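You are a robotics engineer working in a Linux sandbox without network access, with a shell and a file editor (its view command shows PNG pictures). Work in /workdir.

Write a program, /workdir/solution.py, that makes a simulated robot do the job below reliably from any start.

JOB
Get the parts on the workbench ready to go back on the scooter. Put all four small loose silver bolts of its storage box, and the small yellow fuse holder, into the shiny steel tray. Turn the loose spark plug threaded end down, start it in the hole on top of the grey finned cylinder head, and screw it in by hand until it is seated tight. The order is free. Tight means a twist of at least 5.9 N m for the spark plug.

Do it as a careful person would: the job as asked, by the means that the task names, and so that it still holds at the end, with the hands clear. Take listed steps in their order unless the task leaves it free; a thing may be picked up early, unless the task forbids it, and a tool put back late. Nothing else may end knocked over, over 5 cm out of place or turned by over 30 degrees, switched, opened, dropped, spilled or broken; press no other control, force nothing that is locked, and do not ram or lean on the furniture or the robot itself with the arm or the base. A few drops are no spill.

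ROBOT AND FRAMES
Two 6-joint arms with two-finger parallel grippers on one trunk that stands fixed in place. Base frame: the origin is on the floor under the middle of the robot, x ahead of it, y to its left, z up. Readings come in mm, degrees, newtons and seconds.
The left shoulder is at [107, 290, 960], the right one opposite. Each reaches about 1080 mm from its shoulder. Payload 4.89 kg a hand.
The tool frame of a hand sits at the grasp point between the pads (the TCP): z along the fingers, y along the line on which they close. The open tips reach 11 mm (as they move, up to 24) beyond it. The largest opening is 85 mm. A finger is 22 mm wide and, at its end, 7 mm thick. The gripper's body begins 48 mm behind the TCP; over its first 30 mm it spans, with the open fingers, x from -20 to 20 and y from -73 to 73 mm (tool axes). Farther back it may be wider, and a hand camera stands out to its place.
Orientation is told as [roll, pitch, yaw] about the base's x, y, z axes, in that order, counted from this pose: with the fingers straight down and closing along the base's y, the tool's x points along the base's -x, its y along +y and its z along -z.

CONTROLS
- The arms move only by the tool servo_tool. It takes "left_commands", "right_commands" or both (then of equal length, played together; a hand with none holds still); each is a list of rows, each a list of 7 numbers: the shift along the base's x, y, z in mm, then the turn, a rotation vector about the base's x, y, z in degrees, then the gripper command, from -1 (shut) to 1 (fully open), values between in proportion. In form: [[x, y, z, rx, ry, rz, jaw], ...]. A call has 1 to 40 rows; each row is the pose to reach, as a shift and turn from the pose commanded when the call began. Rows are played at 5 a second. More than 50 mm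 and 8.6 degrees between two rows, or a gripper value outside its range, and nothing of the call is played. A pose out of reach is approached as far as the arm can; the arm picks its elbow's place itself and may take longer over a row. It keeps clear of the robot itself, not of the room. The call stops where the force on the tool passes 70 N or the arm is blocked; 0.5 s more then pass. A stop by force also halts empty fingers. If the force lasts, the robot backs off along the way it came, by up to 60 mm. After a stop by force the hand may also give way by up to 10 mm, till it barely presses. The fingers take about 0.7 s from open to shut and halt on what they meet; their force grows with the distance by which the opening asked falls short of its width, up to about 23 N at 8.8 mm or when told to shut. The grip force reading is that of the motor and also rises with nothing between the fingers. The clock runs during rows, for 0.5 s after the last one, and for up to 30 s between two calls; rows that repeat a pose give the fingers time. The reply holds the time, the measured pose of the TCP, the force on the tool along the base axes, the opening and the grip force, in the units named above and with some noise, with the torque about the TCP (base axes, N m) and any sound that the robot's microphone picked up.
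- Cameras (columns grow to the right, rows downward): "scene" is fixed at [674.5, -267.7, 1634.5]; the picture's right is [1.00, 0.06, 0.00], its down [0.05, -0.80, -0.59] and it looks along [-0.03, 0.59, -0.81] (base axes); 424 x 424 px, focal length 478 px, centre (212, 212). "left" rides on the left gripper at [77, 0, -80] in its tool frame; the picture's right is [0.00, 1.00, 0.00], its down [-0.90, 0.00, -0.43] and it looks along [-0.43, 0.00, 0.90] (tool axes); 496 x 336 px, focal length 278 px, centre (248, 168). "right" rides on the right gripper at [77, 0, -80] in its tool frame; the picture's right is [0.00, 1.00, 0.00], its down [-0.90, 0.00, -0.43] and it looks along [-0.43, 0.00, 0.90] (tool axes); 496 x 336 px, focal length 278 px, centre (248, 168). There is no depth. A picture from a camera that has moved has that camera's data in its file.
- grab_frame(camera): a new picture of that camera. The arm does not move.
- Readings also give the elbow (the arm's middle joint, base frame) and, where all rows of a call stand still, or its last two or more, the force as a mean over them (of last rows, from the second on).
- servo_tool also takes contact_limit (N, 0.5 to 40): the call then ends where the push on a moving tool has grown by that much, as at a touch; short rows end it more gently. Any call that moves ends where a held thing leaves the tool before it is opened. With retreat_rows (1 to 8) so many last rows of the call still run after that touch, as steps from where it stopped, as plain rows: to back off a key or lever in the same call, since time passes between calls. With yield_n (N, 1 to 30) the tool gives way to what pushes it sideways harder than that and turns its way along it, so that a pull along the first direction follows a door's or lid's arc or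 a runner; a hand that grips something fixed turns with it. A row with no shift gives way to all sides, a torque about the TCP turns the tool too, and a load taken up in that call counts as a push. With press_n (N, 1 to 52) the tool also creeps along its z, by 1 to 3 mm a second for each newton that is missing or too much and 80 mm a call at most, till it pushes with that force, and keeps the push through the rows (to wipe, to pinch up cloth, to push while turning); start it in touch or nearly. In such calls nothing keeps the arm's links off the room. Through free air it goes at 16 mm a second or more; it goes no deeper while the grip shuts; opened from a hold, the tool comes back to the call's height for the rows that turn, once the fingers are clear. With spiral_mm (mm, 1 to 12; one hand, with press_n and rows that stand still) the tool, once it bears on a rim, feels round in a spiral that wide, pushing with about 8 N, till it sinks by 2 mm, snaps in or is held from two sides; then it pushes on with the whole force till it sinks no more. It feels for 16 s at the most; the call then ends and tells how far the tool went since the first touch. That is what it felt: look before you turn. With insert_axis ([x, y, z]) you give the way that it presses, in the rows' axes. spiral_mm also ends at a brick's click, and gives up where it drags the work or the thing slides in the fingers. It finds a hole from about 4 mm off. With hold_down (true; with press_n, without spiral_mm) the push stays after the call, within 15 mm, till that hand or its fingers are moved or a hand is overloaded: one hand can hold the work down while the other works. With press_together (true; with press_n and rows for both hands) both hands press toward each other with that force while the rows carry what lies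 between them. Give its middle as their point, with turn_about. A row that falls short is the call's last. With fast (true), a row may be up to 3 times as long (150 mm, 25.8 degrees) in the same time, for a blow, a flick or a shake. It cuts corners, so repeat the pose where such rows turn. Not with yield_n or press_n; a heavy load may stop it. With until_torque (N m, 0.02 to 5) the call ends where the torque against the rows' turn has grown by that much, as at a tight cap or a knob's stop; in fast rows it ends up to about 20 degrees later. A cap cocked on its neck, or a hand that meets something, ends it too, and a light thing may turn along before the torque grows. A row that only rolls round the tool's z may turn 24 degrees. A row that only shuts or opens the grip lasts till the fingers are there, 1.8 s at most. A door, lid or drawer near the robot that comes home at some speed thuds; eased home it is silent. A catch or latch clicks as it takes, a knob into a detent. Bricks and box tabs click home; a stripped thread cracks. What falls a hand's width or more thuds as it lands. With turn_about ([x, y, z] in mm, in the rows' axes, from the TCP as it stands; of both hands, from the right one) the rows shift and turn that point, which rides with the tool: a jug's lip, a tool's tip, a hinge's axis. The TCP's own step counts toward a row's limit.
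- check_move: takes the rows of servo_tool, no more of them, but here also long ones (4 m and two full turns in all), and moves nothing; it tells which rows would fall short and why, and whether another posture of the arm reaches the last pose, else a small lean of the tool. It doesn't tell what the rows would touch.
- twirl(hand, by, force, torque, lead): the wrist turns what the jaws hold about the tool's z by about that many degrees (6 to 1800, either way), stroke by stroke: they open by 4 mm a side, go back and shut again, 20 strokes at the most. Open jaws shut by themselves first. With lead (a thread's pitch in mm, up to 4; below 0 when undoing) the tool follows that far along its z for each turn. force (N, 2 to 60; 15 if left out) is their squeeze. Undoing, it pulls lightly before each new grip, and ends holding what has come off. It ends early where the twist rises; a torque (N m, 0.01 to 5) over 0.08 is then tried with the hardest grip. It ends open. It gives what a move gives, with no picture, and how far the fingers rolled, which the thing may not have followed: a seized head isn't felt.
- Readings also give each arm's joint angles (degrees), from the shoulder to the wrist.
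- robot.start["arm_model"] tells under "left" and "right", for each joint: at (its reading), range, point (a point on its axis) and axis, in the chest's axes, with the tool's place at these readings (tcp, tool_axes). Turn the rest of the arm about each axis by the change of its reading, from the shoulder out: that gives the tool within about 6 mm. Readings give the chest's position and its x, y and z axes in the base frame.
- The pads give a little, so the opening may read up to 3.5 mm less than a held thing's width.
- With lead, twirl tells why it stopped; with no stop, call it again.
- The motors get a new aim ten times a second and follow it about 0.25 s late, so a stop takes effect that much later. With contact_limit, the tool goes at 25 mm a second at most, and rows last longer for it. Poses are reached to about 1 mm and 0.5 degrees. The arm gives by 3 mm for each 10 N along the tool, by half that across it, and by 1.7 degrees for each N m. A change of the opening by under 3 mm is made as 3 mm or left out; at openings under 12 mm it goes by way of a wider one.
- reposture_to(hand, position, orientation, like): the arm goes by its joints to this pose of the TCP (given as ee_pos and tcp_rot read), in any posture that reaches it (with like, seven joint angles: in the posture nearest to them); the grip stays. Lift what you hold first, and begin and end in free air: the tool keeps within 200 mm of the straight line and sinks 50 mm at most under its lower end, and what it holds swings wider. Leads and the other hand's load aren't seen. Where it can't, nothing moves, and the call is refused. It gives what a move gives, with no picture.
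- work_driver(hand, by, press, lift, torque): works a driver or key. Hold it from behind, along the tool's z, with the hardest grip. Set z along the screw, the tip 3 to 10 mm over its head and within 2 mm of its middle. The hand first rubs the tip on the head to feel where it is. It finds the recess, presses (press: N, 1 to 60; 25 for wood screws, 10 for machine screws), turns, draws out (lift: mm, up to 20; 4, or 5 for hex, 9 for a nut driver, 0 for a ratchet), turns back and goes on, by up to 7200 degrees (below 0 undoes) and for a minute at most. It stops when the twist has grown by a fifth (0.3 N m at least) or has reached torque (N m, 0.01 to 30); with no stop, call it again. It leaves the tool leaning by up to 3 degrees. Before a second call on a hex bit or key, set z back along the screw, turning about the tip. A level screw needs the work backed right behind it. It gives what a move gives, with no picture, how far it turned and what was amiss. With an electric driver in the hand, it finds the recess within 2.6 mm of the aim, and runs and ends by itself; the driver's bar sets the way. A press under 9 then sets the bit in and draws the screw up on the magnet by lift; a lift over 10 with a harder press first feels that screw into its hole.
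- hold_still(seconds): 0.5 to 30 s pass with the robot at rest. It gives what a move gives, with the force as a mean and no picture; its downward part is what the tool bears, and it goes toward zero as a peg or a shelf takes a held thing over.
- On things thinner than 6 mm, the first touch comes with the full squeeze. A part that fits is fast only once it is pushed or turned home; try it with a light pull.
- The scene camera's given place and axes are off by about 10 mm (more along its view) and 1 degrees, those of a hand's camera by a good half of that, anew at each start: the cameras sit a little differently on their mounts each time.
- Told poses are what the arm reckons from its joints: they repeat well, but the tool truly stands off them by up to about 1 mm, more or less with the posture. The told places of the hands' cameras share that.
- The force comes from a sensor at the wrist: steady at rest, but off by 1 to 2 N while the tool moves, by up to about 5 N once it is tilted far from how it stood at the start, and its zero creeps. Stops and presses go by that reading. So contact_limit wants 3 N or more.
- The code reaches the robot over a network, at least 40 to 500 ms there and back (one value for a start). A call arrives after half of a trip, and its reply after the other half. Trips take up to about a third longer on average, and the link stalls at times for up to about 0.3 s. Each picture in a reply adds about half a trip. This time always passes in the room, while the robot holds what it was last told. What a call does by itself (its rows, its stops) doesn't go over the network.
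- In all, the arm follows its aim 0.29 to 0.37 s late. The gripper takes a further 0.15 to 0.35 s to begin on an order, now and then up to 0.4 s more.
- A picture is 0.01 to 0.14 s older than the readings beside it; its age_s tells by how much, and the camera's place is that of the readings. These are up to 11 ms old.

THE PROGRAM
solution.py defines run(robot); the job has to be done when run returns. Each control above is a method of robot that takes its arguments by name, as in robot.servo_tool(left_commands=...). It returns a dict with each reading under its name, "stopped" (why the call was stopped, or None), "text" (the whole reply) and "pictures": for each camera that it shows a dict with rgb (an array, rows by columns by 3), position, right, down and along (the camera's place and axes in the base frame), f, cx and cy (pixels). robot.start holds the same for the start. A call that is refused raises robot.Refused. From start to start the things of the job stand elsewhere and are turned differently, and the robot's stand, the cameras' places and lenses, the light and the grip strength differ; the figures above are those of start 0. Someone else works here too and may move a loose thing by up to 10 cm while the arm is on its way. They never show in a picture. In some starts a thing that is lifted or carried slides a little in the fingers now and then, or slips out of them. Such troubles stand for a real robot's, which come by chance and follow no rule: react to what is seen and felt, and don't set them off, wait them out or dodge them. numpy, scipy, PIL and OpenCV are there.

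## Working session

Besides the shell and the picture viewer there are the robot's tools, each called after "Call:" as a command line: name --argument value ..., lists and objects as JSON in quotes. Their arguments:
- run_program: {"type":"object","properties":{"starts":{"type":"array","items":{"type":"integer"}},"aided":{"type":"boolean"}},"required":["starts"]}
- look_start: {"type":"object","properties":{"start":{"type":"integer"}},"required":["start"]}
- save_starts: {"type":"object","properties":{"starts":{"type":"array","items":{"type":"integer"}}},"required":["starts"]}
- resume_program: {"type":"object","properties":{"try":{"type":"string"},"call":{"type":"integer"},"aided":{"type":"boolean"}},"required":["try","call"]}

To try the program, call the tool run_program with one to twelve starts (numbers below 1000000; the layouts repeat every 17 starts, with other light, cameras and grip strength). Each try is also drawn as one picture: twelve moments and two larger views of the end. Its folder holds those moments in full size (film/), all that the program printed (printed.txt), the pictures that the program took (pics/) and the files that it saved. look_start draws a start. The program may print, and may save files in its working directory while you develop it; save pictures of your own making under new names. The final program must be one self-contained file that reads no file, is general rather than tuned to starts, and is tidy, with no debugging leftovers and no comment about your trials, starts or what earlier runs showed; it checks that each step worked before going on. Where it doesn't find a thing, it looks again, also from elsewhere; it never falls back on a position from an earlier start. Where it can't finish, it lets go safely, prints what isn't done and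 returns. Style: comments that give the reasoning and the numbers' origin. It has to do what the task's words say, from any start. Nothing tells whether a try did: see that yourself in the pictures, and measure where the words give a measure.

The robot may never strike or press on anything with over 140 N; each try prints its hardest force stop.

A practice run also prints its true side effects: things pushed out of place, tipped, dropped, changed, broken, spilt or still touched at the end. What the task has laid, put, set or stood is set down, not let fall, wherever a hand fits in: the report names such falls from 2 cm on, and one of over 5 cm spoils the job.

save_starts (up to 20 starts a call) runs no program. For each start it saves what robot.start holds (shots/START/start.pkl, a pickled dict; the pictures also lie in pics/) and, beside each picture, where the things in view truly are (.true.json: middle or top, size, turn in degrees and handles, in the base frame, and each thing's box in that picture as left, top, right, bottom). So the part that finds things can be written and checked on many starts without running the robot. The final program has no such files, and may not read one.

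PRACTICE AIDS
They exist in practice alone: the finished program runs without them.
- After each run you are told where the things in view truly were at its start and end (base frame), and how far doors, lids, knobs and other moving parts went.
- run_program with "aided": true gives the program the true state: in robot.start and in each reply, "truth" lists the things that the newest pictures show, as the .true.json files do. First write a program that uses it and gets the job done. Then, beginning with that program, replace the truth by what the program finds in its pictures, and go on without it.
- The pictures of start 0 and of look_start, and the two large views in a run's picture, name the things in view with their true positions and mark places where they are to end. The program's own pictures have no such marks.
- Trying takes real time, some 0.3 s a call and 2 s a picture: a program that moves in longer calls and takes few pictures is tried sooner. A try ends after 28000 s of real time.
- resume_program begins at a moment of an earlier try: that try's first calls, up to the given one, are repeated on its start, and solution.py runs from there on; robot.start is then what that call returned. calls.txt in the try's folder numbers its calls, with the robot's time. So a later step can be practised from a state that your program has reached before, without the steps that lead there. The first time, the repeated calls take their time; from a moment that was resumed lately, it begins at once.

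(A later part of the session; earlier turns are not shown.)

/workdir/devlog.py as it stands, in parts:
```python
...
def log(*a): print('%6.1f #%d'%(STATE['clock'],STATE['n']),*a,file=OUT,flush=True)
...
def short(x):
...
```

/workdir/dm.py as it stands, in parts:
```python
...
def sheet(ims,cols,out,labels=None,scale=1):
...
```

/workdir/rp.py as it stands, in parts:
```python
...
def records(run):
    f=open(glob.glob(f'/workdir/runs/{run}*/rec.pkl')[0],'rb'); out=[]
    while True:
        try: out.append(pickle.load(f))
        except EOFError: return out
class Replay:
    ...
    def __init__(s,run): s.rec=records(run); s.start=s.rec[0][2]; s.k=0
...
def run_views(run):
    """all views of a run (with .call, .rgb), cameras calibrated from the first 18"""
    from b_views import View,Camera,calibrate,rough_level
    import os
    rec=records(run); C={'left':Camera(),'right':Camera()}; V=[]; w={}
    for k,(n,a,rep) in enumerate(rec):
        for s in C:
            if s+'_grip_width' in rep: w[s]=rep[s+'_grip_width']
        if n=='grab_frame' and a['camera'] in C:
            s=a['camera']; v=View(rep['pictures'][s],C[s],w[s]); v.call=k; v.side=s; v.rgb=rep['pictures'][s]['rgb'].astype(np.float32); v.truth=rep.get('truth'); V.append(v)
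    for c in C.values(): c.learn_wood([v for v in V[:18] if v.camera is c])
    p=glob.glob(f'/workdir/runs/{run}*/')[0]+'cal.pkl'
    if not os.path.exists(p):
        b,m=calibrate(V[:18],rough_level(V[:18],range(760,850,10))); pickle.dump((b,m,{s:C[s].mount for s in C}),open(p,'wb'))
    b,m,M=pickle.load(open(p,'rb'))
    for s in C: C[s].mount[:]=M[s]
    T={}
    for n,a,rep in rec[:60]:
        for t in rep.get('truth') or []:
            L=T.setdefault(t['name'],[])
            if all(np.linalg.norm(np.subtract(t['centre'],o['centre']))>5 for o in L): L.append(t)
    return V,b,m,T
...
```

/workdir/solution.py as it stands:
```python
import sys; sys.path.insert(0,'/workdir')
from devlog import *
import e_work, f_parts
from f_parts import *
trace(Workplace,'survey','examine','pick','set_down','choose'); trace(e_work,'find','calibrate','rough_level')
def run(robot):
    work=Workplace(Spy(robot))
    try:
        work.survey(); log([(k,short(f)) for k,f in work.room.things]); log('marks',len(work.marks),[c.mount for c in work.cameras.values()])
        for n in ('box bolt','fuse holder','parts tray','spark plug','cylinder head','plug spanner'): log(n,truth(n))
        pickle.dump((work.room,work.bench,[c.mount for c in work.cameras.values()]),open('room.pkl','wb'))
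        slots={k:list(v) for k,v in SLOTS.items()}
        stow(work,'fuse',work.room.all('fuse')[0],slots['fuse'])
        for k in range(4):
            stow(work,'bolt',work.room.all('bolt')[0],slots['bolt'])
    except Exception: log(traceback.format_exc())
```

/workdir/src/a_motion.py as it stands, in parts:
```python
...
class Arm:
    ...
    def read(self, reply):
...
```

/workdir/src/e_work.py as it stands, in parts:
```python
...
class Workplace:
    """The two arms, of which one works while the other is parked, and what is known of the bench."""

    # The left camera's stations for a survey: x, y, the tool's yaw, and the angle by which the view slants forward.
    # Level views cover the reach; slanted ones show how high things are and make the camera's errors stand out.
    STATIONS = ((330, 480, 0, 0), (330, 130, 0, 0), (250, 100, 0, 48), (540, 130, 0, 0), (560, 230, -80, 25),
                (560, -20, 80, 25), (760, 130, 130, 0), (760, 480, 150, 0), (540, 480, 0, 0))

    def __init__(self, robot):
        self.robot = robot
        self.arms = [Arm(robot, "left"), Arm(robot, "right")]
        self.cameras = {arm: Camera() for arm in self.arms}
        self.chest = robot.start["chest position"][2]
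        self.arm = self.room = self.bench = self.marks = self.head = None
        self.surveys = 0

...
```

View /workdir/v/a.png

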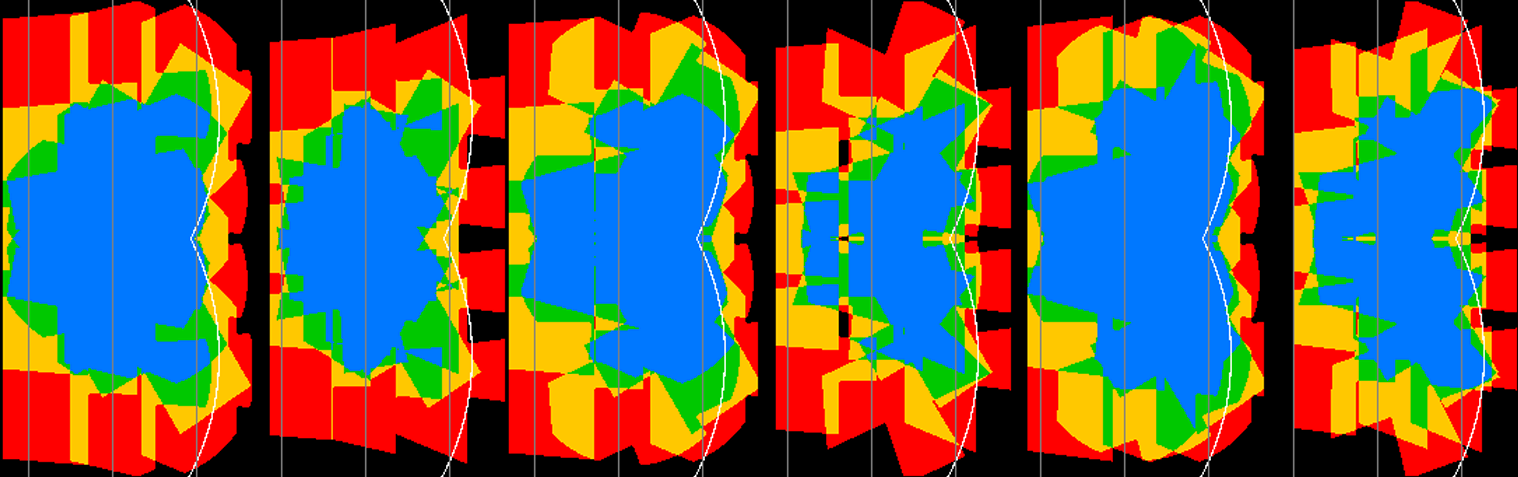

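```bash
cd /workdir; python3 - <<'E'
s=open('src/e_work.py').read()
i=s.index('    STATIONS = ('); j=s.index('    def __init__(self, robot)')
s=s[:i]+'''    STATIONS = ((420, 430, 0, 8), (420, 130, 0, 8), (540, 130, 0, 25), (620, 260, -75, 25), (690, 150, 0, 28),
                (730, 430, 0, 28), (560, 430, 0, 25), (660, 400, 70, 25), (780, 330, 150, 5), (620, 60, 90, 20))

'''+s[j:]
s=s.replace("Level views cover the reach; slanted ones show how high things are and make the camera's errors stand out.","They show each spot in reach three times or so; the turned ones show how high things are and the camera's errors.")
open('src/e_work.py','w').write(s)
s=open('rp.py').read().replace('[:18]','[:20]').replace('rec[:60]','rec[:66]'); open('rp.py','w').write(s)
s=open('solution.py').read().replace("log([(k,short(f)) for k,f in work.room.things]);","[log('  ',k,short(f)) for k,f in work.room.things];"); open('solution.py','w').write(s)
E
```

```text
(no output)
```

Call:
run_program --starts '[0]' --aided true

```text
start 0: the program ran to its end; ended at 303 s after 182 calls; force stops 0; side effects: none; picture: runs/025_start0/film.png
truly, at the start (base frame, mm): box bolt middle [818.0, 31.0, 807.0], turned -48.0 degrees; parts tray middle [827.0, 163.0, 812.0], turned -45.0 degrees; box bolt middle [740.0, 66.0, 807.0], turned -51.0 degrees; box bolt middle [650.0, 39.0, 811.0], turned 18.0 degrees; box bolt middle [598.0, 143.0, 811.0], turned 109.0 degrees; fuse holder middle [812.0, 321.0, 806.0], turned -2.0 degrees; cylinder head middle [905.0, 368.0, 849.0], turned -45.0 degrees; drive case cover middle [658.0, 473.0, 813.0], turned -45.0 degrees; plug spanner middle [766.0, 635.0, 811.0], turned 45.0 degrees; lid middle [849.0, 792.0, 1015.0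], turned -35.0 degrees; spark plug middle [697.0, 245.0, 808.0], turned -45.0 degrees
truly, at the end (base frame, mm): box bolt middle [834.0, 129.0, 811.0], turned -134.0 degrees; parts tray middle [818.0, 169.0, 812.0], turned -45.0 degrees; box bolt middle [801.0, 209.0, 811.0], turned 134.0 degrees; box bolt middle [856.0, 153.0, 815.0], turned 5.0 degrees; box bolt middle [828.0, 178.0, 815.0], turned 179.0 degrees; fuse holder middle [799.0, 162.0, 810.0], turned 147.0 degrees; cylinder head middle [905.0, 368.0, 849.0], turned -45.0 degrees; spark plug middle [697.0, 245.0, 808.0], turned -45.0 degrees; scooter battery middle [1075.0, 226.0, 850.0], turned 30.0 degrees; left bench drawer middle [731.0, 173.0, 670.0], slid to 0.0 (shut 0.0, open 340.0); drive case cover middle [658.0, 473.0, 813.0], turned -45.0 degrees; 8 mm T-wrench middle [1038.0, 115.0, 806.0], turned 45.0 degrees
truly, parts that move: left bench drawer slides from 0 (shut) to 340 (open) mm: 0 at the start, 0 to 0 on the way, 0 at the end; right bench drawer slides from 0 (shut) to 340 (open) mm: 0 at the start, 0 to 0 on the way, 0 at the end
/workdir/src/d_room.py:103: RuntimeWarning: overflow encountered in multiply
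  self.ways = np.minimum((self.ways - 0.5) * self.patch.scale, 99)
```

```bash
cd /workdir; cat runs/025_start0/log.txt | cut -c1-250
```

```text
  92.7 #65 rough_level (,,,,,)  -> 800.0 [5s]
  92.7 #65 calibrate (,,,,,) 800.0 -> (799.9,) [11s]
  92.7 #65 find (,,,,,) shape46 [705.  286.5 799.9] [411.  559.5]  -> F(1.13 [904.5 367.  897.9] 0) [2s]
  92.7 #65 find (,,,,,) shape112 [904.5 367.  799.9] 6 -> F(0.52 [1002.5  348.   819.9] 41) [1s]
  92.7 #65 find (,,,,,) shape105 [705.  286.5 799.9] [411.  559.5]  -> F(1.03 [826.  162.5 824.9] 135) [5s]
  92.7 #65 find (,,,,,) shape130 [705.  286.5 799.9] [411.  559.5]  -> F(1.19 [766.  633.5 810.9] 134) [5s]
  92.7 #65 find (,,,,,) shape30 [705.  286.5 799.9] [411.  559.5]  -> F(1.01 [795.  321.  809.9] -2) [6s]
  92.7 #65 find (,,,,,) shape40 [705.  286.5 799.9] [411.  559.5]  -> F(1.14 [697.5 244.5 808.9] 46) [6s]
  92.7 #65 survey  -> None [44s]
  92.7 #65    head F(1.13 [904.5 367.  897.9] 41)
  92.7 #65    tray F(1.03 [826.  162.5 824.9] 135)
  92.7 #65    spanner F(1.19 [766.  633.5 810.9] 134)
  92.7 #65    fuse F(1.01 [795.  321.  809.9] -2)
  92.7 #65    plug F(1.14 [697.5 244.5 808.9] 46)
  92.7 #65    bolt F(1.00 [818.   28.7 808.9] 137)
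  92.7 #65    bolt F(1.00 [650.7  37.3 808.9] None)
  92.7 #65    bolt F(1.00 [740.4  64.4 808.9] 136)
  92.7 #65    bolt F(1.00 [598.3 141.9 808.9] None)
  92.7 #65    bolt F(0.62 [971.7 443.2 808.9] None)
  92.7 #65 marks 1202 [array([ 2.4,  2.9,  7.9,  0.4, -0.2, -0.2]), array([-4.7, -0.1,  5.1, -0.4,  0.5, -0.2])]
  92.7 #65 box bolt [([818.0, 31.0, 807.0], -48.0, 90), ([740.0, 66.0, 807.0], -51.0, 90), ([650.0, 39.0, 811.0], 18.0, 0), ([598.0, 143.0, 811.0], 109.0, 0)]
  92.7 #65 fuse holder [([812.0, 321.0, 806.0], -2.0, 0)]
  92.7 #65 parts tray [([827.0, 163.0, 812.0], -45.0, 0)]
  92.7 #65 spark plug [([697.0, 245.0, 808.0], -45.0, 90)]
  92.7 #65 cylinder head [([905.0, 368.0, 849.0], -45.0, 0)]
  92.7 #65 plug spanner [([766.0, 635.0, 811.0], 45.0, 94)]
 126.2 #66 choose  (Opt(0.0 left 85 [785.8 321.3 885.4] yaw -2 lean [0. 0.]),Opt(1.0 left 85 [786.9 316.7 885.4] yaw 28 lean [0. 0.]),Opt(1.0 left 85 [787.2 325.9 885.4] yaw -32 lean [0. 0.]),Opt(2.3 left 85 [791.5 312.5 885.4] yaw 68 lean [0. 0.]),O
 132.4 #70 find () shape30 [795.  321.  799.9] 115 -> F(1.05 [795.5 320.5 809.9] -2) [1s]
 132.4 #70 examine  fuse F(1.01 [795.  321.  809.9] -2) -> F(1.05 [795.5 320.5 809.9] -2) [1s]
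 132.4 #70 choose   -> Opt(1.6 left 38 [795.5 320.5 826. ] yaw 10 lean [0. 0.]) [0s]
 142.2 #76 pick  Opt(1.6 left 38 [795.5 320.5 826. ] yaw 10 lean [0. 0.]) (4,25)  -> None [0s]
 142.2 #76 choose  (Opt(1.4 left 32 [810.9 154.9 828.1] yaw 147 lean [0.6 0.1]),Opt(0.4 left 32 [785.9 174.2 828.1] yaw -33 lean [-0.6 -0.1])) -> Opt(1.4 left 32 [810.9 154.9 828.1] yaw 147 lean [0.6 0.1]) [0s]
 153.6 #82    stopped: stopped in row 5 (left hand): the force on the tool changed by as much as was asked; the commanded pose now li
 158.1 #86 set_down  [810.9 154.9 828.1]  -> True [0s]
 158.1 #86 choose  (Opt(0.0 left 85 [788.9 199.4 990.6] yaw -45 lean [0. 0.]),Opt(1.0 left 85 [775.4 175.9 990.6] yaw -15 lean [0. 0.]),Opt(1.0 left 85 [812.3 213.  990.6] yaw -75 lean [0. 0.]),Opt(2.3 left 85 [778.7 140.2 990.6] yaw 25 lean [0. 0.])
 169.8 #93 find () shape105 [826.  162.5 799.9] 115 -> F(1.11 [816.  168.5 824.9] 135) [2s]
 169.8 #93 examine  tray F(1.03 [826.  162.5 824.9] 135) -> F(1.11 [816.  168.5 824.9] 135) [3s]
 169.8 #93 choose  (Opt(0.0 left 85 [811.3  35.1 884.4] yaw -43 lean [0. 0.]),Opt(1.0 left 85 [809.1  30.9 884.4] yaw -13 lean [0. 0.]),Opt(1.0 left 85 [815.4  37.5 884.4] yaw -73 lean [0. 0.]),Opt(2.3 left 85 [809.8  24.6 884.4] yaw 27 lean [0. 0.])
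 175.6 #96 examine  bolt F(1.00 [818.   28.7 808.9] 137) -> F(1.00 [817.8  29.3 808.9] 134) [0s]
 175.6 #96 choose   -> Opt(0.1 left 36 [817.8  29.3 826. ] yaw -46 lean [0. 0.]) [0s]
 183.6 #101 pick  Opt(0.1 left 36 [817.8  29.3 826. ] yaw -46 lean [0. 0.]) (4,25)  -> None [0s]
 183.6 #101 choose  (Opt(1.8 left 27 [833.  125.3 827.7] yaw 135 lean [-0.  -0.1]),Opt(0.9 left 27 [833.6 126.2 827.7] yaw -135 lean [ 0.1 -0. ]),Opt(0.0 left 27 [832.7 126.8 827.7] yaw -45 lean [0.  0.1]),Opt(0.9 left 27 [832.1 125.8 827.7] yaw 45 l
 190.4 #106    stopped: stopped in row 6 (left hand): the force on the tool changed by as much as was asked; the commanded pose now li
 195.0 #110 set_down  [832.7 126.8 827.7]  -> True [0s]
 195.0 #110 choose  (Opt(0.0 left 85 [779.1 205.6 990.6] yaw -45 lean [0. 0.]),Opt(1.0 left 85 [765.5 182.2 990.6] yaw -15 lean [0. 0.]),Opt(1.0 left 85 [802.6 219.1 990.6] yaw -75 lean [0. 0.]),Opt(2.3 left 85 [768.5 146.5 990.6] yaw 25 lean [0. 0.]
 200.7 #115 find () shape105 [816.  168.5 799.9] 115 -> F(1.10 [816.  168.5 824.9] 135) [2s]
 200.7 #115 examine  tray F(1.11 [816.  168.5 824.9] 135) -> F(1.10 [816.  168.5 824.9] 135) [2s]
 200.7 #115 choose  (Opt(0.0 left 85 [643.   42.3 884.4] yaw -33 lean [0. 0.]),Opt(1.0 left 85 [641.5  37.8 884.4] yaw -3 lean [0. 0.]),Opt(1.0 left 85 [646.5  45.5 884.4] yaw -63 lean [0. 0.]),Opt(2.3 left 85 [643.3  31.7 884.4] yaw 37 lean [0. 0.])
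 206.5 #118 examine  bolt F(1.00 [650.7  37.3 808.9] None) -> F(1.00 [651.8  36.5 808.9] None) [0s]
 206.5 #118 choose   -> Opt(0.0 left 36 [651.8  36.5 826. ] yaw -33 lean [0. 0.]) [0s]
 214.8 #123 pick  Opt(0.0 left 36 [651.8  36.5 826. ] yaw -33 lean [0. 0.]) (4,25)  -> None [0s]
 214.8 #123 choose  (Opt(1.7 left 27 [859.2 152.3 828.1] yaw 135 lean [0. 0.]),Opt(1.0 left 27 [857.5 152.2 828.1] yaw -135 lean [0. 0.]),Opt(0.1 left 27 [857.5 150.5 828.1] yaw -45 lean [0. 0.]),Opt(0.8 left 27 [859.3 150.6 828.1] yaw 45 lean [0. 0.
 222.3 #128    stopped: stopped in row 6 (left hand): the force on the tool changed by as much as was asked; the commanded pose now li
 226.8 #132 set_down  [857.5 150.5 828.1]  -> True [0s]
 226.8 #132 choose  (Opt(0.0 left 85 [779.1 205.6 990.6] yaw -45 lean [0. 0.]),Opt(1.0 left 85 [765.5 182.2 990.6] yaw -15 lean [0. 0.]),Opt(1.0 left 85 [802.6 219.1 990.6] yaw -75 lean [0. 0.]),Opt(2.3 left 85 [768.5 146.5 990.6] yaw 25 lean [0. 0.]
 232.4 #137 find () shape105 [816.  168.5 799.9] 115 -> F(1.10 [817.  168.5 824.9] 135) [2s]
 232.4 #137 examine  tray F(1.10 [816.  168.5 824.9] 135) -> F(1.10 [817.  168.5 824.9] 135) [3s]
 232.4 #137 choose  (Opt(0.0 left 85 [733.7  70.8 884.4] yaw -44 lean [0. 0.]),Opt(1.0 left 85 [731.4  66.7 884.4] yaw -14 lean [0. 0.]),Opt(1.0 left 85 [737.8  73.3 884.4] yaw -74 lean [0. 0.]),Opt(2.3 left 85 [732.1  60.4 884.4] yaw 26 lean [0. 0.]
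 237.9 #140 examine  bolt F(1.00 [740.4  64.4 808.9] 136) -> F(1.00 [740.4  64.8 808.9] 136) [0s]
 237.9 #140 choose   -> Opt(0.1 left 36 [740.4  64.8 826. ] yaw -44 lean [0. 0.]) [0s]
 247.1 #146 pick  Opt(0.1 left 36 [740.4  64.8 826. ] yaw -44 lean [0. 0.]) (4,25)  -> None [0s]
 247.1 #146 choose  (Opt(1.8 left 27 [800.6 211.3 828. ] yaw 135 lean [-0.3 -0.4]),Opt(0.9 left 27 [799.9 211.4 828. ] yaw -135 lean [ 0.4 -0.3]),Opt(0.0 left 27 [799.8 210.7 828. ] yaw -45 lean [0.3 0.4]),Opt(0.9 left 27 [800.5 210.6 828. ] yaw 45 l
 255.6 #151    stopped: stopped in row 5 (left hand): the force on the tool changed by as much as was asked; the commanded pose now li
 260.2 #155 set_down  [800.5 210.6 828. ]  -> True [0s]
 260.2 #155 choose  (Opt(0.0 left 85 [780.1 205.6 990.6] yaw -45 lean [0. 0.]),Opt(1.0 left 85 [766.5 182.2 990.6] yaw -15 lean [0. 0.]),Opt(1.0 left 85 [803.6 219.1 990.6] yaw -75 lean [0. 0.]),Opt(2.3 left 85 [769.5 146.5 990.6] yaw 25 lean [0. 0.]
 267.7 #160 find () shape105 [817.  168.5 799.9] 115 -> F(1.10 [817.  168.5 824.9] 135) [3s]
 267.7 #160 examine  tray F(1.10 [817.  168.5 824.9] 135) -> F(1.10 [817.  168.5 824.9] 135) [3s]
 267.7 #160 choose  (Opt(0.0 left 85 [590.1 146.1 884.4] yaw -27 lean [0. 0.]),Opt(1.0 left 85 [589.1 141.5 884.4] yaw 3 lean [0. 0.]),Opt(1.0 left 85 [593.3 149.6 884.4] yaw -57 lean [0. 0.]),Opt(2.3 left 85 [591.5 135.6 884.4] yaw 43 lean [0. 0.]),
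 274.0 #163 examine  bolt F(1.00 [598.3 141.9 808.9] None) -> F(1.00 [600.6 140.1 808.9] None) [0s]
 274.0 #163 choose   -> Opt(0.0 left 36 [600.6 140.1 826. ] yaw -27 lean [0. 0.]) [0s]
 282.2 #168 pick  Opt(0.0 left 36 [600.6 140.1 826. ] yaw -27 lean [0. 0.]) (4,25)  -> None [0s]
 282.2 #168 choose  (Opt(1.6 left 27 [830.2 181.6 828.2] yaw 135 lean [-0.3 -0.1]),Opt(1.1 left 27 [829.3 181.6 828.2] yaw -135 lean [ 0.1 -0.3]),Opt(0.2 left 27 [829.4 180.8 828.2] yaw -45 lean [0.3 0.1]),Opt(0.7 left 27 [830.2 180.8 828.2] yaw 45 l
 290.4 #173    stopped: stopped in row 5 (left hand): the force on the tool changed by as much as was asked; the commanded pose now li
 294.9 #177 set_down  [830.2 180.8 828.2]  -> True [0s]
 294.9 #177 choose  (Opt(0.0 left 85 [780.1 205.6 990.6] yaw -45 lean [0. 0.]),Opt(1.0 left 85 [766.5 182.2 990.6] yaw -15 lean [0. 0.]),Opt(1.0 left 85 [803.6 219.1 990.6] yaw -75 lean [0. 0.]),Opt(2.3 left 85 [769.5 146.5 990.6] yaw 25 lean [0. 0.]
 302.2 #182 find () shape105 [817.  168.5 799.9] 115 -> F(1.10 [816.  169.5 824.9] 135) [2s]
 302.2 #182 examine  tray F(1.10 [817.  168.5 824.9] 135) -> F(1.10 [816.  169.5 824.9] 135) [2s]
```

```bash
cd /workdir; cat > t_x.py <<'E'
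from rp import *; from d_room import *
R=records('025_start0')
for k in range(74,94):
    n,a,r=R[k]
    if 'left_ee_pos' in r: print(k,n,len(a.get('left_commands',[])),r['left_ee_pos'],r['left_tcp_rot'],r['left_ft_force'],r['left_grip_width'],(r['stopped'] or '')[:0])
print(R[82][2]['text'])
V,b,m,T=run_views('025_start0')
sheet([v.rgb for v in V[20:]],4,'v/a.png',scale=0.8)
E
python3 t_x.py
```

```text
74 servo_tool 1 [795.9, 320.6, 853.9] [-0.2, -0.3, 9.8] [-0.1, 0.5, 0.1] 38.0 
75 servo_tool 7 [794.8, 320.6, 825.8] [-0.1, 0.3, 10.3] [-0.7, 0.1, 0.9] 38.0 
76 servo_tool 1 [793.8, 318.6, 826.1] [-0.4, 0.5, 9.8] [-2.8, -5.2, 1.5] 19.2 
77 servo_tool 3 [794.8, 321.1, 925.5] [0.0, 0.2, 10.3] [-0.5, 0.5, 0.3] 18.0 
78 servo_tool 18 [810.8, 154.6, 925.7] [-0.4, 0.6, 146.8] [-0.7, 0.5, 0.1] 18.0 
79 servo_tool 2 [811.7, 154.1, 853.1] [-0.2, 0.6, 147.3] [1.7, -0.6, 6.3] 18.0 
80 servo_tool 1 [811.4, 155.2, 850.4] [-0.7, 0.3, 146.9] [0.8, -1.1, 6.2] 18.0 
81 servo_tool 4 [810.4, 154.9, 835.5] [-0.4, 0.5, 146.8] [0.8, -0.7, 5.2] 18.0 
82 servo_tool 7 [809.9, 155.1, 829.4] [-0.3, 0.5, 146.9] [0.0, 0.0, 2.2] 18.0 
83 hold_still 0 [809.9, 155.1, 829.4] [-0.3, 0.5, 146.9] [0.0, 0.2, 0.8] 18.0 
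84 servo_tool 1 [810.1, 155.1, 830.4] [-0.3, 0.6, 146.9] [-0.1, 0.4, 0.6] 18.0 
85 servo_tool 1 [810.1, 155.1, 830.5] [-0.3, 0.6, 147.4] [-0.6, 0.3, 0.7] 31.2 
86 servo_tool 1 [810.0, 155.4, 875.2] [-0.3, 0.6, 146.8] [-0.6, 0.2, 0.6] 31.2 
87 servo_tool 1 [810.1, 155.2, 885.7] [-0.3, 0.6, 146.9] [0.0, 0.7, 0.1] 31.2 
88 servo_tool 21 [792.1, 192.4, 995.3] [-0.1, -0.1, -14.4] [0.2, -0.1, -0.2] 31.2 
89 servo_tool 4 [788.9, 199.7, 1015.0] [0.0, -0.5, -44.7] [-0.2, 0.2, 0.2] 31.2 
90 servo_tool 1 [788.8, 199.7, 1015.7] [-0.1, 0.3, -44.6] [0.1, 0.3, 0.6] 31.2 
91 servo_tool 1 [788.8, 199.7, 1015.7] [-0.1, 0.3, -44.6] [0.2, 0.5, 0.6] 85.2 
92 hold_still 0 [788.8, 199.7, 1015.7] [-0.1, 0.3, -44.6] [0.2, 0.4, 0.3] 85.2 
clock: 153.6
left_ee_pos: [809.9, 155.1, 829.4]
left_tcp_rot: [-0.3, 0.5, 146.9]
left_ft_force: [0.0, 0.0, 2.2]
left_moment: [-0.01, -0.02, 0.02]
left_grip_width: 18.0
left_grip_force: 23.0
left_joint angles: [9.8, 49.9, 0.0, 64.7, 115.2, 90.1, 156.7]
left_elbow: [379.0, 358.1, 1234.2]
right_ee_pos: [350.1, -479.9, 1149.8]
right_tcp_rot: [-0.1, 0.2, 0.0]
right_ft_force: [-0.3, -0.6, -0.4]
right_moment: [0.07, -0.06, -0.02]
right_grip_width: 85.2
right_grip_force: 0.0
right_joint angles: [-38.4, -31.4, 0.0, 111.2, 79.8, 90.2, -38.3]
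right_elbow: [-108.9, -276.9, 1322.9]
left joints allow a turn about the tool's z of: [330.0, -10.0]
chest position: [-0.1, 0.1, 960.0]
chest axes: [[1.0, 0.0, 0.0], [0.0, 1.0, 0.0], [0.0, 0.0, 1.0]]
stopped in row 5 (left hand): the force on the tool changed by as much as was asked; the commanded pose now lies on the row's line, as far along as the tool got
```

View /workdir/v/a.png

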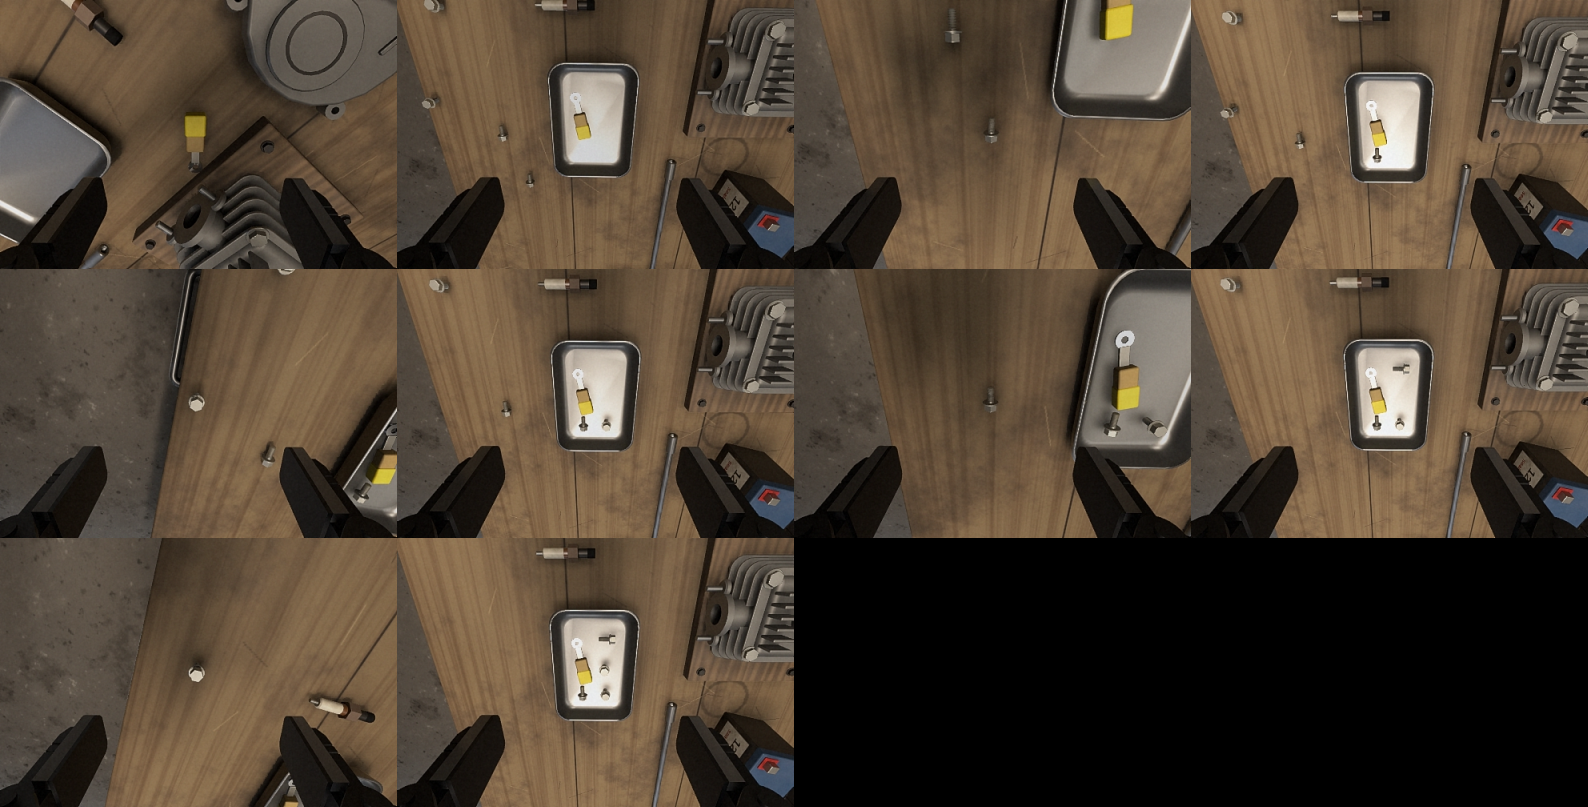

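```bash
cd /workdir; tail -42 runs/019_start1/solution.py | cut -c1-220; cut -c1-200 runs/019_start1/printed.txt | head -30; cat runs/019_start1/log.txt 2>/dev/null | head -30
```

```text
    c=np.array(pl['centre']); hole=at(hd['centre'],898)
    ax=heading(pl['yaw']+90)
    lam=45
    Rg=attitude(bearing(ax)+180,ax*lam)
    g=c-11*ax
    p=g+UP*3-Rg[:,2]*20
    a.set_jaw(30)
    a.move(p+80*UP,Rg); robot.grab_frame(camera='left')
    a.move(p+10*UP,Rg); a.move(p,Rg,step=10,contact_limit=5); print('down',a.p-p,a.stopped)
    robot.grab_frame(camera='left')
    print(a.grip(0))
    foot=a.R.T@(c+33*ax-a.p); axl=a.R.T@ax; print('foot',foot,axl)
    def plug(tag=''):
        t=tr(robot.grab_frame(camera='left'),'spark plug')
        if t: print('  ',tag,'centre-hole',np.array(t['centre'])-hole,'tilt',t['tilt'],'yaw',t['yaw'],t['foot_top_z'],'in hand',a.R.T@(t['centre']-a.p),'w',a.width)
        return t
    plug('grip')
    a.move(a.p+150*UP); plug('up')
    out=bearing(hole-a.chain.base)
    def pose(az,off=(0,0),tilt=0,h=0):
        R=attitude(az,heading(az)*(90-lam+tilt))
        return hole+h*UP+off[0]*heading(az)+off[1]*heading(az+90)-R@foot,R
    az=out
    a.move(at(a.p,1020),attitude(az)); a.move(*pose(az,h=60)); plug("over")
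    for off,tilt in (((0,0),0),((1.5,0),0),((0,2.5),0),((-3.5,0),0),((0,0),5),((0,0),-10),((0,5),0)):
        print('TRIAL',off,tilt)
        for k in range(2): a.move(*pose(az+15,off,tilt,h=4))
        a.read(robot.hold_still(seconds=0.5)); F0=a.force.copy()
        plug('above')
        a.move(a.p-12*UP,step=2,contact_limit=4); print('  touch foot',a.p+a.R@foot-hole,a.force-F0,bool(a.stopped))
        a.play([[0,0,-2.5,0,0,0]]*3); print('  push foot',a.p+a.R@foot-hole,a.force-F0)
        plug('pushed')
        about=[float(v) for v in a.R@foot]
        a.play([[0,0,0,0,0,-5*i] for i in range(1,7)]+[[0,0,0,0,0,-30]]*2,turn_about=about); print('  turned foot',a.p+a.R@foot-hole,a.force-F0)
        plug('turned')
        a.play([[0,0,i,0,0,0] for i in range(1,6)]+[[0,0,5,0,0,0]]*2); print('  pull foot',a.p+a.R@foot-hole,a.force-F0)
        plug('pulled')
        about=[float(v) for v in a.R@foot]
        a.play([[0,0,0,0,0,5*i] for i in range(1,11)]+[[0,0,0,0,0,50]]*2,turn_about=about); print('  back foot',a.p+a.R@foot-hole,a.force-F0)
        a.move(a.p+12*UP,step=2,contact_limit=5); print('  lift foot',a.p+a.R@foot-hole,a.force-F0,bool(a.stopped))
        t=plug('lifted')
        if a.stopped or a.width<9: break
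down [ 0.3  0.  -0. ] None
10.4
foot [28.7  0.3 53.3] [0.7 0.  0.7]
   grip centre-hole [-234.   60.  -90.] tilt 90 yaw -90.0 [800.0, 816.0] in hand [ 5.4  0.1 29.9] w 10.4
   up centre-hole [-234.   60.   60.] tilt 90 yaw -90.0 [950.0, 966.0] in hand [ 6.1  0.1 29.4] w 10.4
   over centre-hole [-148.   35.  -90.] tilt 90 yaw -142.0 [796.0, 820.0] in hand [239.1 -35.5  55.7] w 0.0
TRIAL (0, 0) 0
   above centre-hole [-148.   35.  -90.] tilt 90 yaw -142.0 [796.0, 820.0] in hand [202.2   4.2  12.3] w 0.0
  touch foot [-0.2 -0.1 -7.3] [0.1 0.2 0.1] False
  push foot [ -0.3  -0.3 -10.3] [0.  0.1 0.3]
   pushed centre-hole [-148.   35.  -90.] tilt 90 yaw -142.0 [796.0, 820.0] in hand [192.5   4.4   2.6] w 0.0
  turned foot [ -0.2   0.2 -10.2] [-2.1 -0.7 -0.4]
   turned centre-hole [-148.   35.  -90.] tilt 90 yaw -142.0 [796.0, 820.0] in hand [179.3 -72.2  15. ] w 0.0
  pull foot [ 0.8 -0.2 -5.1] [-1.8 -0.7 -0.6]
   pulled centre-hole [-148.   35.  -90.] tilt 90 yaw -142.0 [796.0, 820.0] in hand [183.7 -72.6  17.9] w 0.0
  back foot [ 0.1 -0.1 -5.2] [1.2 0.2 0.2]
  lift foot [0.2 0.1 6.6] [1.3 0.3 0.1] False
   lifted centre-hole [-148.   35.  -90.] tilt 90 yaw -142.0 [796.0, 820.0] in hand [197.3  55.7  21.9] w 0.0
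```

```bash
cd /workdir; grep -v "centre-hole" runs/019_start2/printed.txt | cut -c1-160 | head -48; grep "centre-hole" runs/019_start2/printed.txt | cut -c1-160 | head -14
```

```text
down [ 0.2 -0.3 -0.2] None
10.4
foot [29.2 -0.4 52.8] [ 0.7 -0.   0.7]
TRIAL (0, 0) 0
  touch foot [-0.3 -0.4 -0.9] [0.3 0.1 0.9] True
  push foot [-0.2 -0.4 -0.8] [0.2 0.  4. ]
  turned foot [-0.1 -0.5 -1.1] [ 1.3 -1.4  6.7]
  pull foot [-0.4 -0.3 -1.1] [-2.4  1.2 -7.4]
  back foot [-1.   0.1  1.7] [ 0.4  0.5 -1.7]
  lift foot [-0.3 -0.4 13.8] [ 0.6  0.3 -1.9] False
TRIAL (1.5, 0) 0
  touch foot [ 0.8 -0.9 -0.6] [ 0.4 -0.3  0.3] True
  push foot [ 0.8 -0.9 -0.5] [ 0.4 -0.2  3.8]
  turned foot [ 0.5 -1.  -0.9] [-1.5 -2.1  7.3]
  pull foot [ 0.5 -0.9 -0.9] [-2.9 -1.   0. ]
  back foot [ 0.9 -0.8  1.5] [ 1.1  0.6 -1.6]
  lift foot [ 1.1 -0.7 13.5] [ 0.8  0.3 -1.9] False
TRIAL (0, 2.5) 0
  touch foot [0.6 2.  0.3] [0.1 0.2 1.2] True
  push foot [0.5 2.1 0.4] [-0.3  0.3  6. ]
  turned foot [0.6 2.7 0.4] [0.  0.8 6.6]
  pull foot [0.5 2.8 2.4] [-0.5  0.5  2. ]
  back foot [0.1 3.  3. ] [ 0.5  1.  -1.7]
  lift foot [ 0.6  2.5 14.4] [ 0.6  0.9 -2.2] False
TRIAL (-3.5, 0) 0
  touch foot [-2.8  1.4  0.5] [0.3 0.  1.2] True
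  push foot [-3.   1.5  0.5] [0.2 0.1 4.3]
  turned foot [-2.9  1.7  0.5] [-1.3 -0.5  6. ]
  pull foot [-3.2  1.6  2.5] [-0.7  0.   2.4]
  back foot [-3.2  1.   2.9] [ 0.7  0.8 -1.7]
  lift foot [-3.5  1.4 14.7] [ 0.4  0.5 -1.8] False
TRIAL (0, 0) 5
  touch foot [0.4 0.2 0.3] [0.6 0.1 0.8] True
  push foot [0.4 0.1 0.4] [0.2 0.1 3.9]
  turned foot [ 0.5 -0.   0.1] [-0.9 -1.6  7.3]
  pull foot [0.5 0.3 2.1] [-0.1  0.4  2.2]
  back foot [0.3 0.3 2.7] [ 1.3  0.9 -2.2]
  lift foot [ 0.5  0.4 14.4] [ 1.1  0.5 -2.1] False
TRIAL (0, 0) -10
  touch foot [0.5 0.1 1. ] [-0.2 -0.4  0.8] True
  push foot [ 0.1 -0.3  1. ] [-0.1 -0.2  3.5]
  turned foot [ 0.5 -0.4  1. ] [-0.4  0.2  5.3]
  pull foot [-0.2 -0.4  3.7] [-0.6 -0.5  1.6]
  back foot [ 0.1 -0.1  3.5] [ 0.2  0.3 -1.2]
  lift foot [ 0.1 -0.  15.4] [ 0.   0.2 -1.2] False
TRIAL (0, 5) 0
  touch foot [1.3 4.8 0.6] [-0.2 -0.1  0.9] True
  push foot [1.3 4.7 0.6] [-0.8  0.1  3.9]
   grip centre-hole [-234.   60.  -90.] tilt 90 yaw -90.0 [800.0, 816.0] in hand [ 5.8 -0.3 29.5] w 10.4
   up centre-hole [-235.   60.   60.] tilt 90 yaw -90.0 [950.0, 966.0] in hand [ 5.   0.1 29.4] w 10.4
   over centre-hole [ 0.  1. 92.] tilt 1 yaw 57.0 [957.0, 1023.0] in hand [ 5.8  0.3 30. ] w 10.4
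   above centre-hole [ 0.  0. 37.] tilt 1 yaw 72.0 [902.0, 968.0] in hand [ 5.8  0.1 29.4] w 10.4
   pushed centre-hole [ 0.  0. 32.] tilt 0 yaw 72.0 [897.0, 963.0] in hand [ 5.9 -0.1 29.6] w 10.4
   turned centre-hole [ 0.  0. 32.] tilt 0 yaw 44.0 [897.0, 963.0] in hand [ 5.8 -0.  29.3] w 10.4
   pulled centre-hole [ 0.  0. 32.] tilt 0 yaw 44.0 [897.0, 963.0] in hand [ 5.8 -0.  29.3] w 10.4
   lifted centre-hole [ 0.  0. 46.] tilt 1 yaw 92.0 [911.0, 978.0] in hand [ 6.3 -0.2 30.1] w 10.4
   above centre-hole [ 1.  0. 37.] tilt 0 yaw 72.0 [902.0, 968.0] in hand [ 6.1  0.1 29. ] w 10.4
   pushed centre-hole [ 0.  0. 32.] tilt 0 yaw 73.0 [897.0, 963.0] in hand [ 6.8  0.2 29.1] w 10.4
   turned centre-hole [ 0.  0. 32.] tilt 0 yaw 43.0 [897.0, 963.0] in hand [ 6.5 -0.2 28.8] w 10.4
   pulled centre-hole [ 0.  0. 32.] tilt 0 yaw 44.0 [897.0, 963.0] in hand [ 6.6 -0.3 28.9] w 10.4
   lifted centre-hole [ 0.  0. 46.] tilt 0 yaw 93.0 [911.0, 977.0] in hand [ 6.9  0.4 29.1] w 10.4
   above centre-hole [ 0.  3. 37.] tilt 0 yaw 73.0 [901.0, 968.0] in hand [ 6.3  0.  29. ] w 10.4
```

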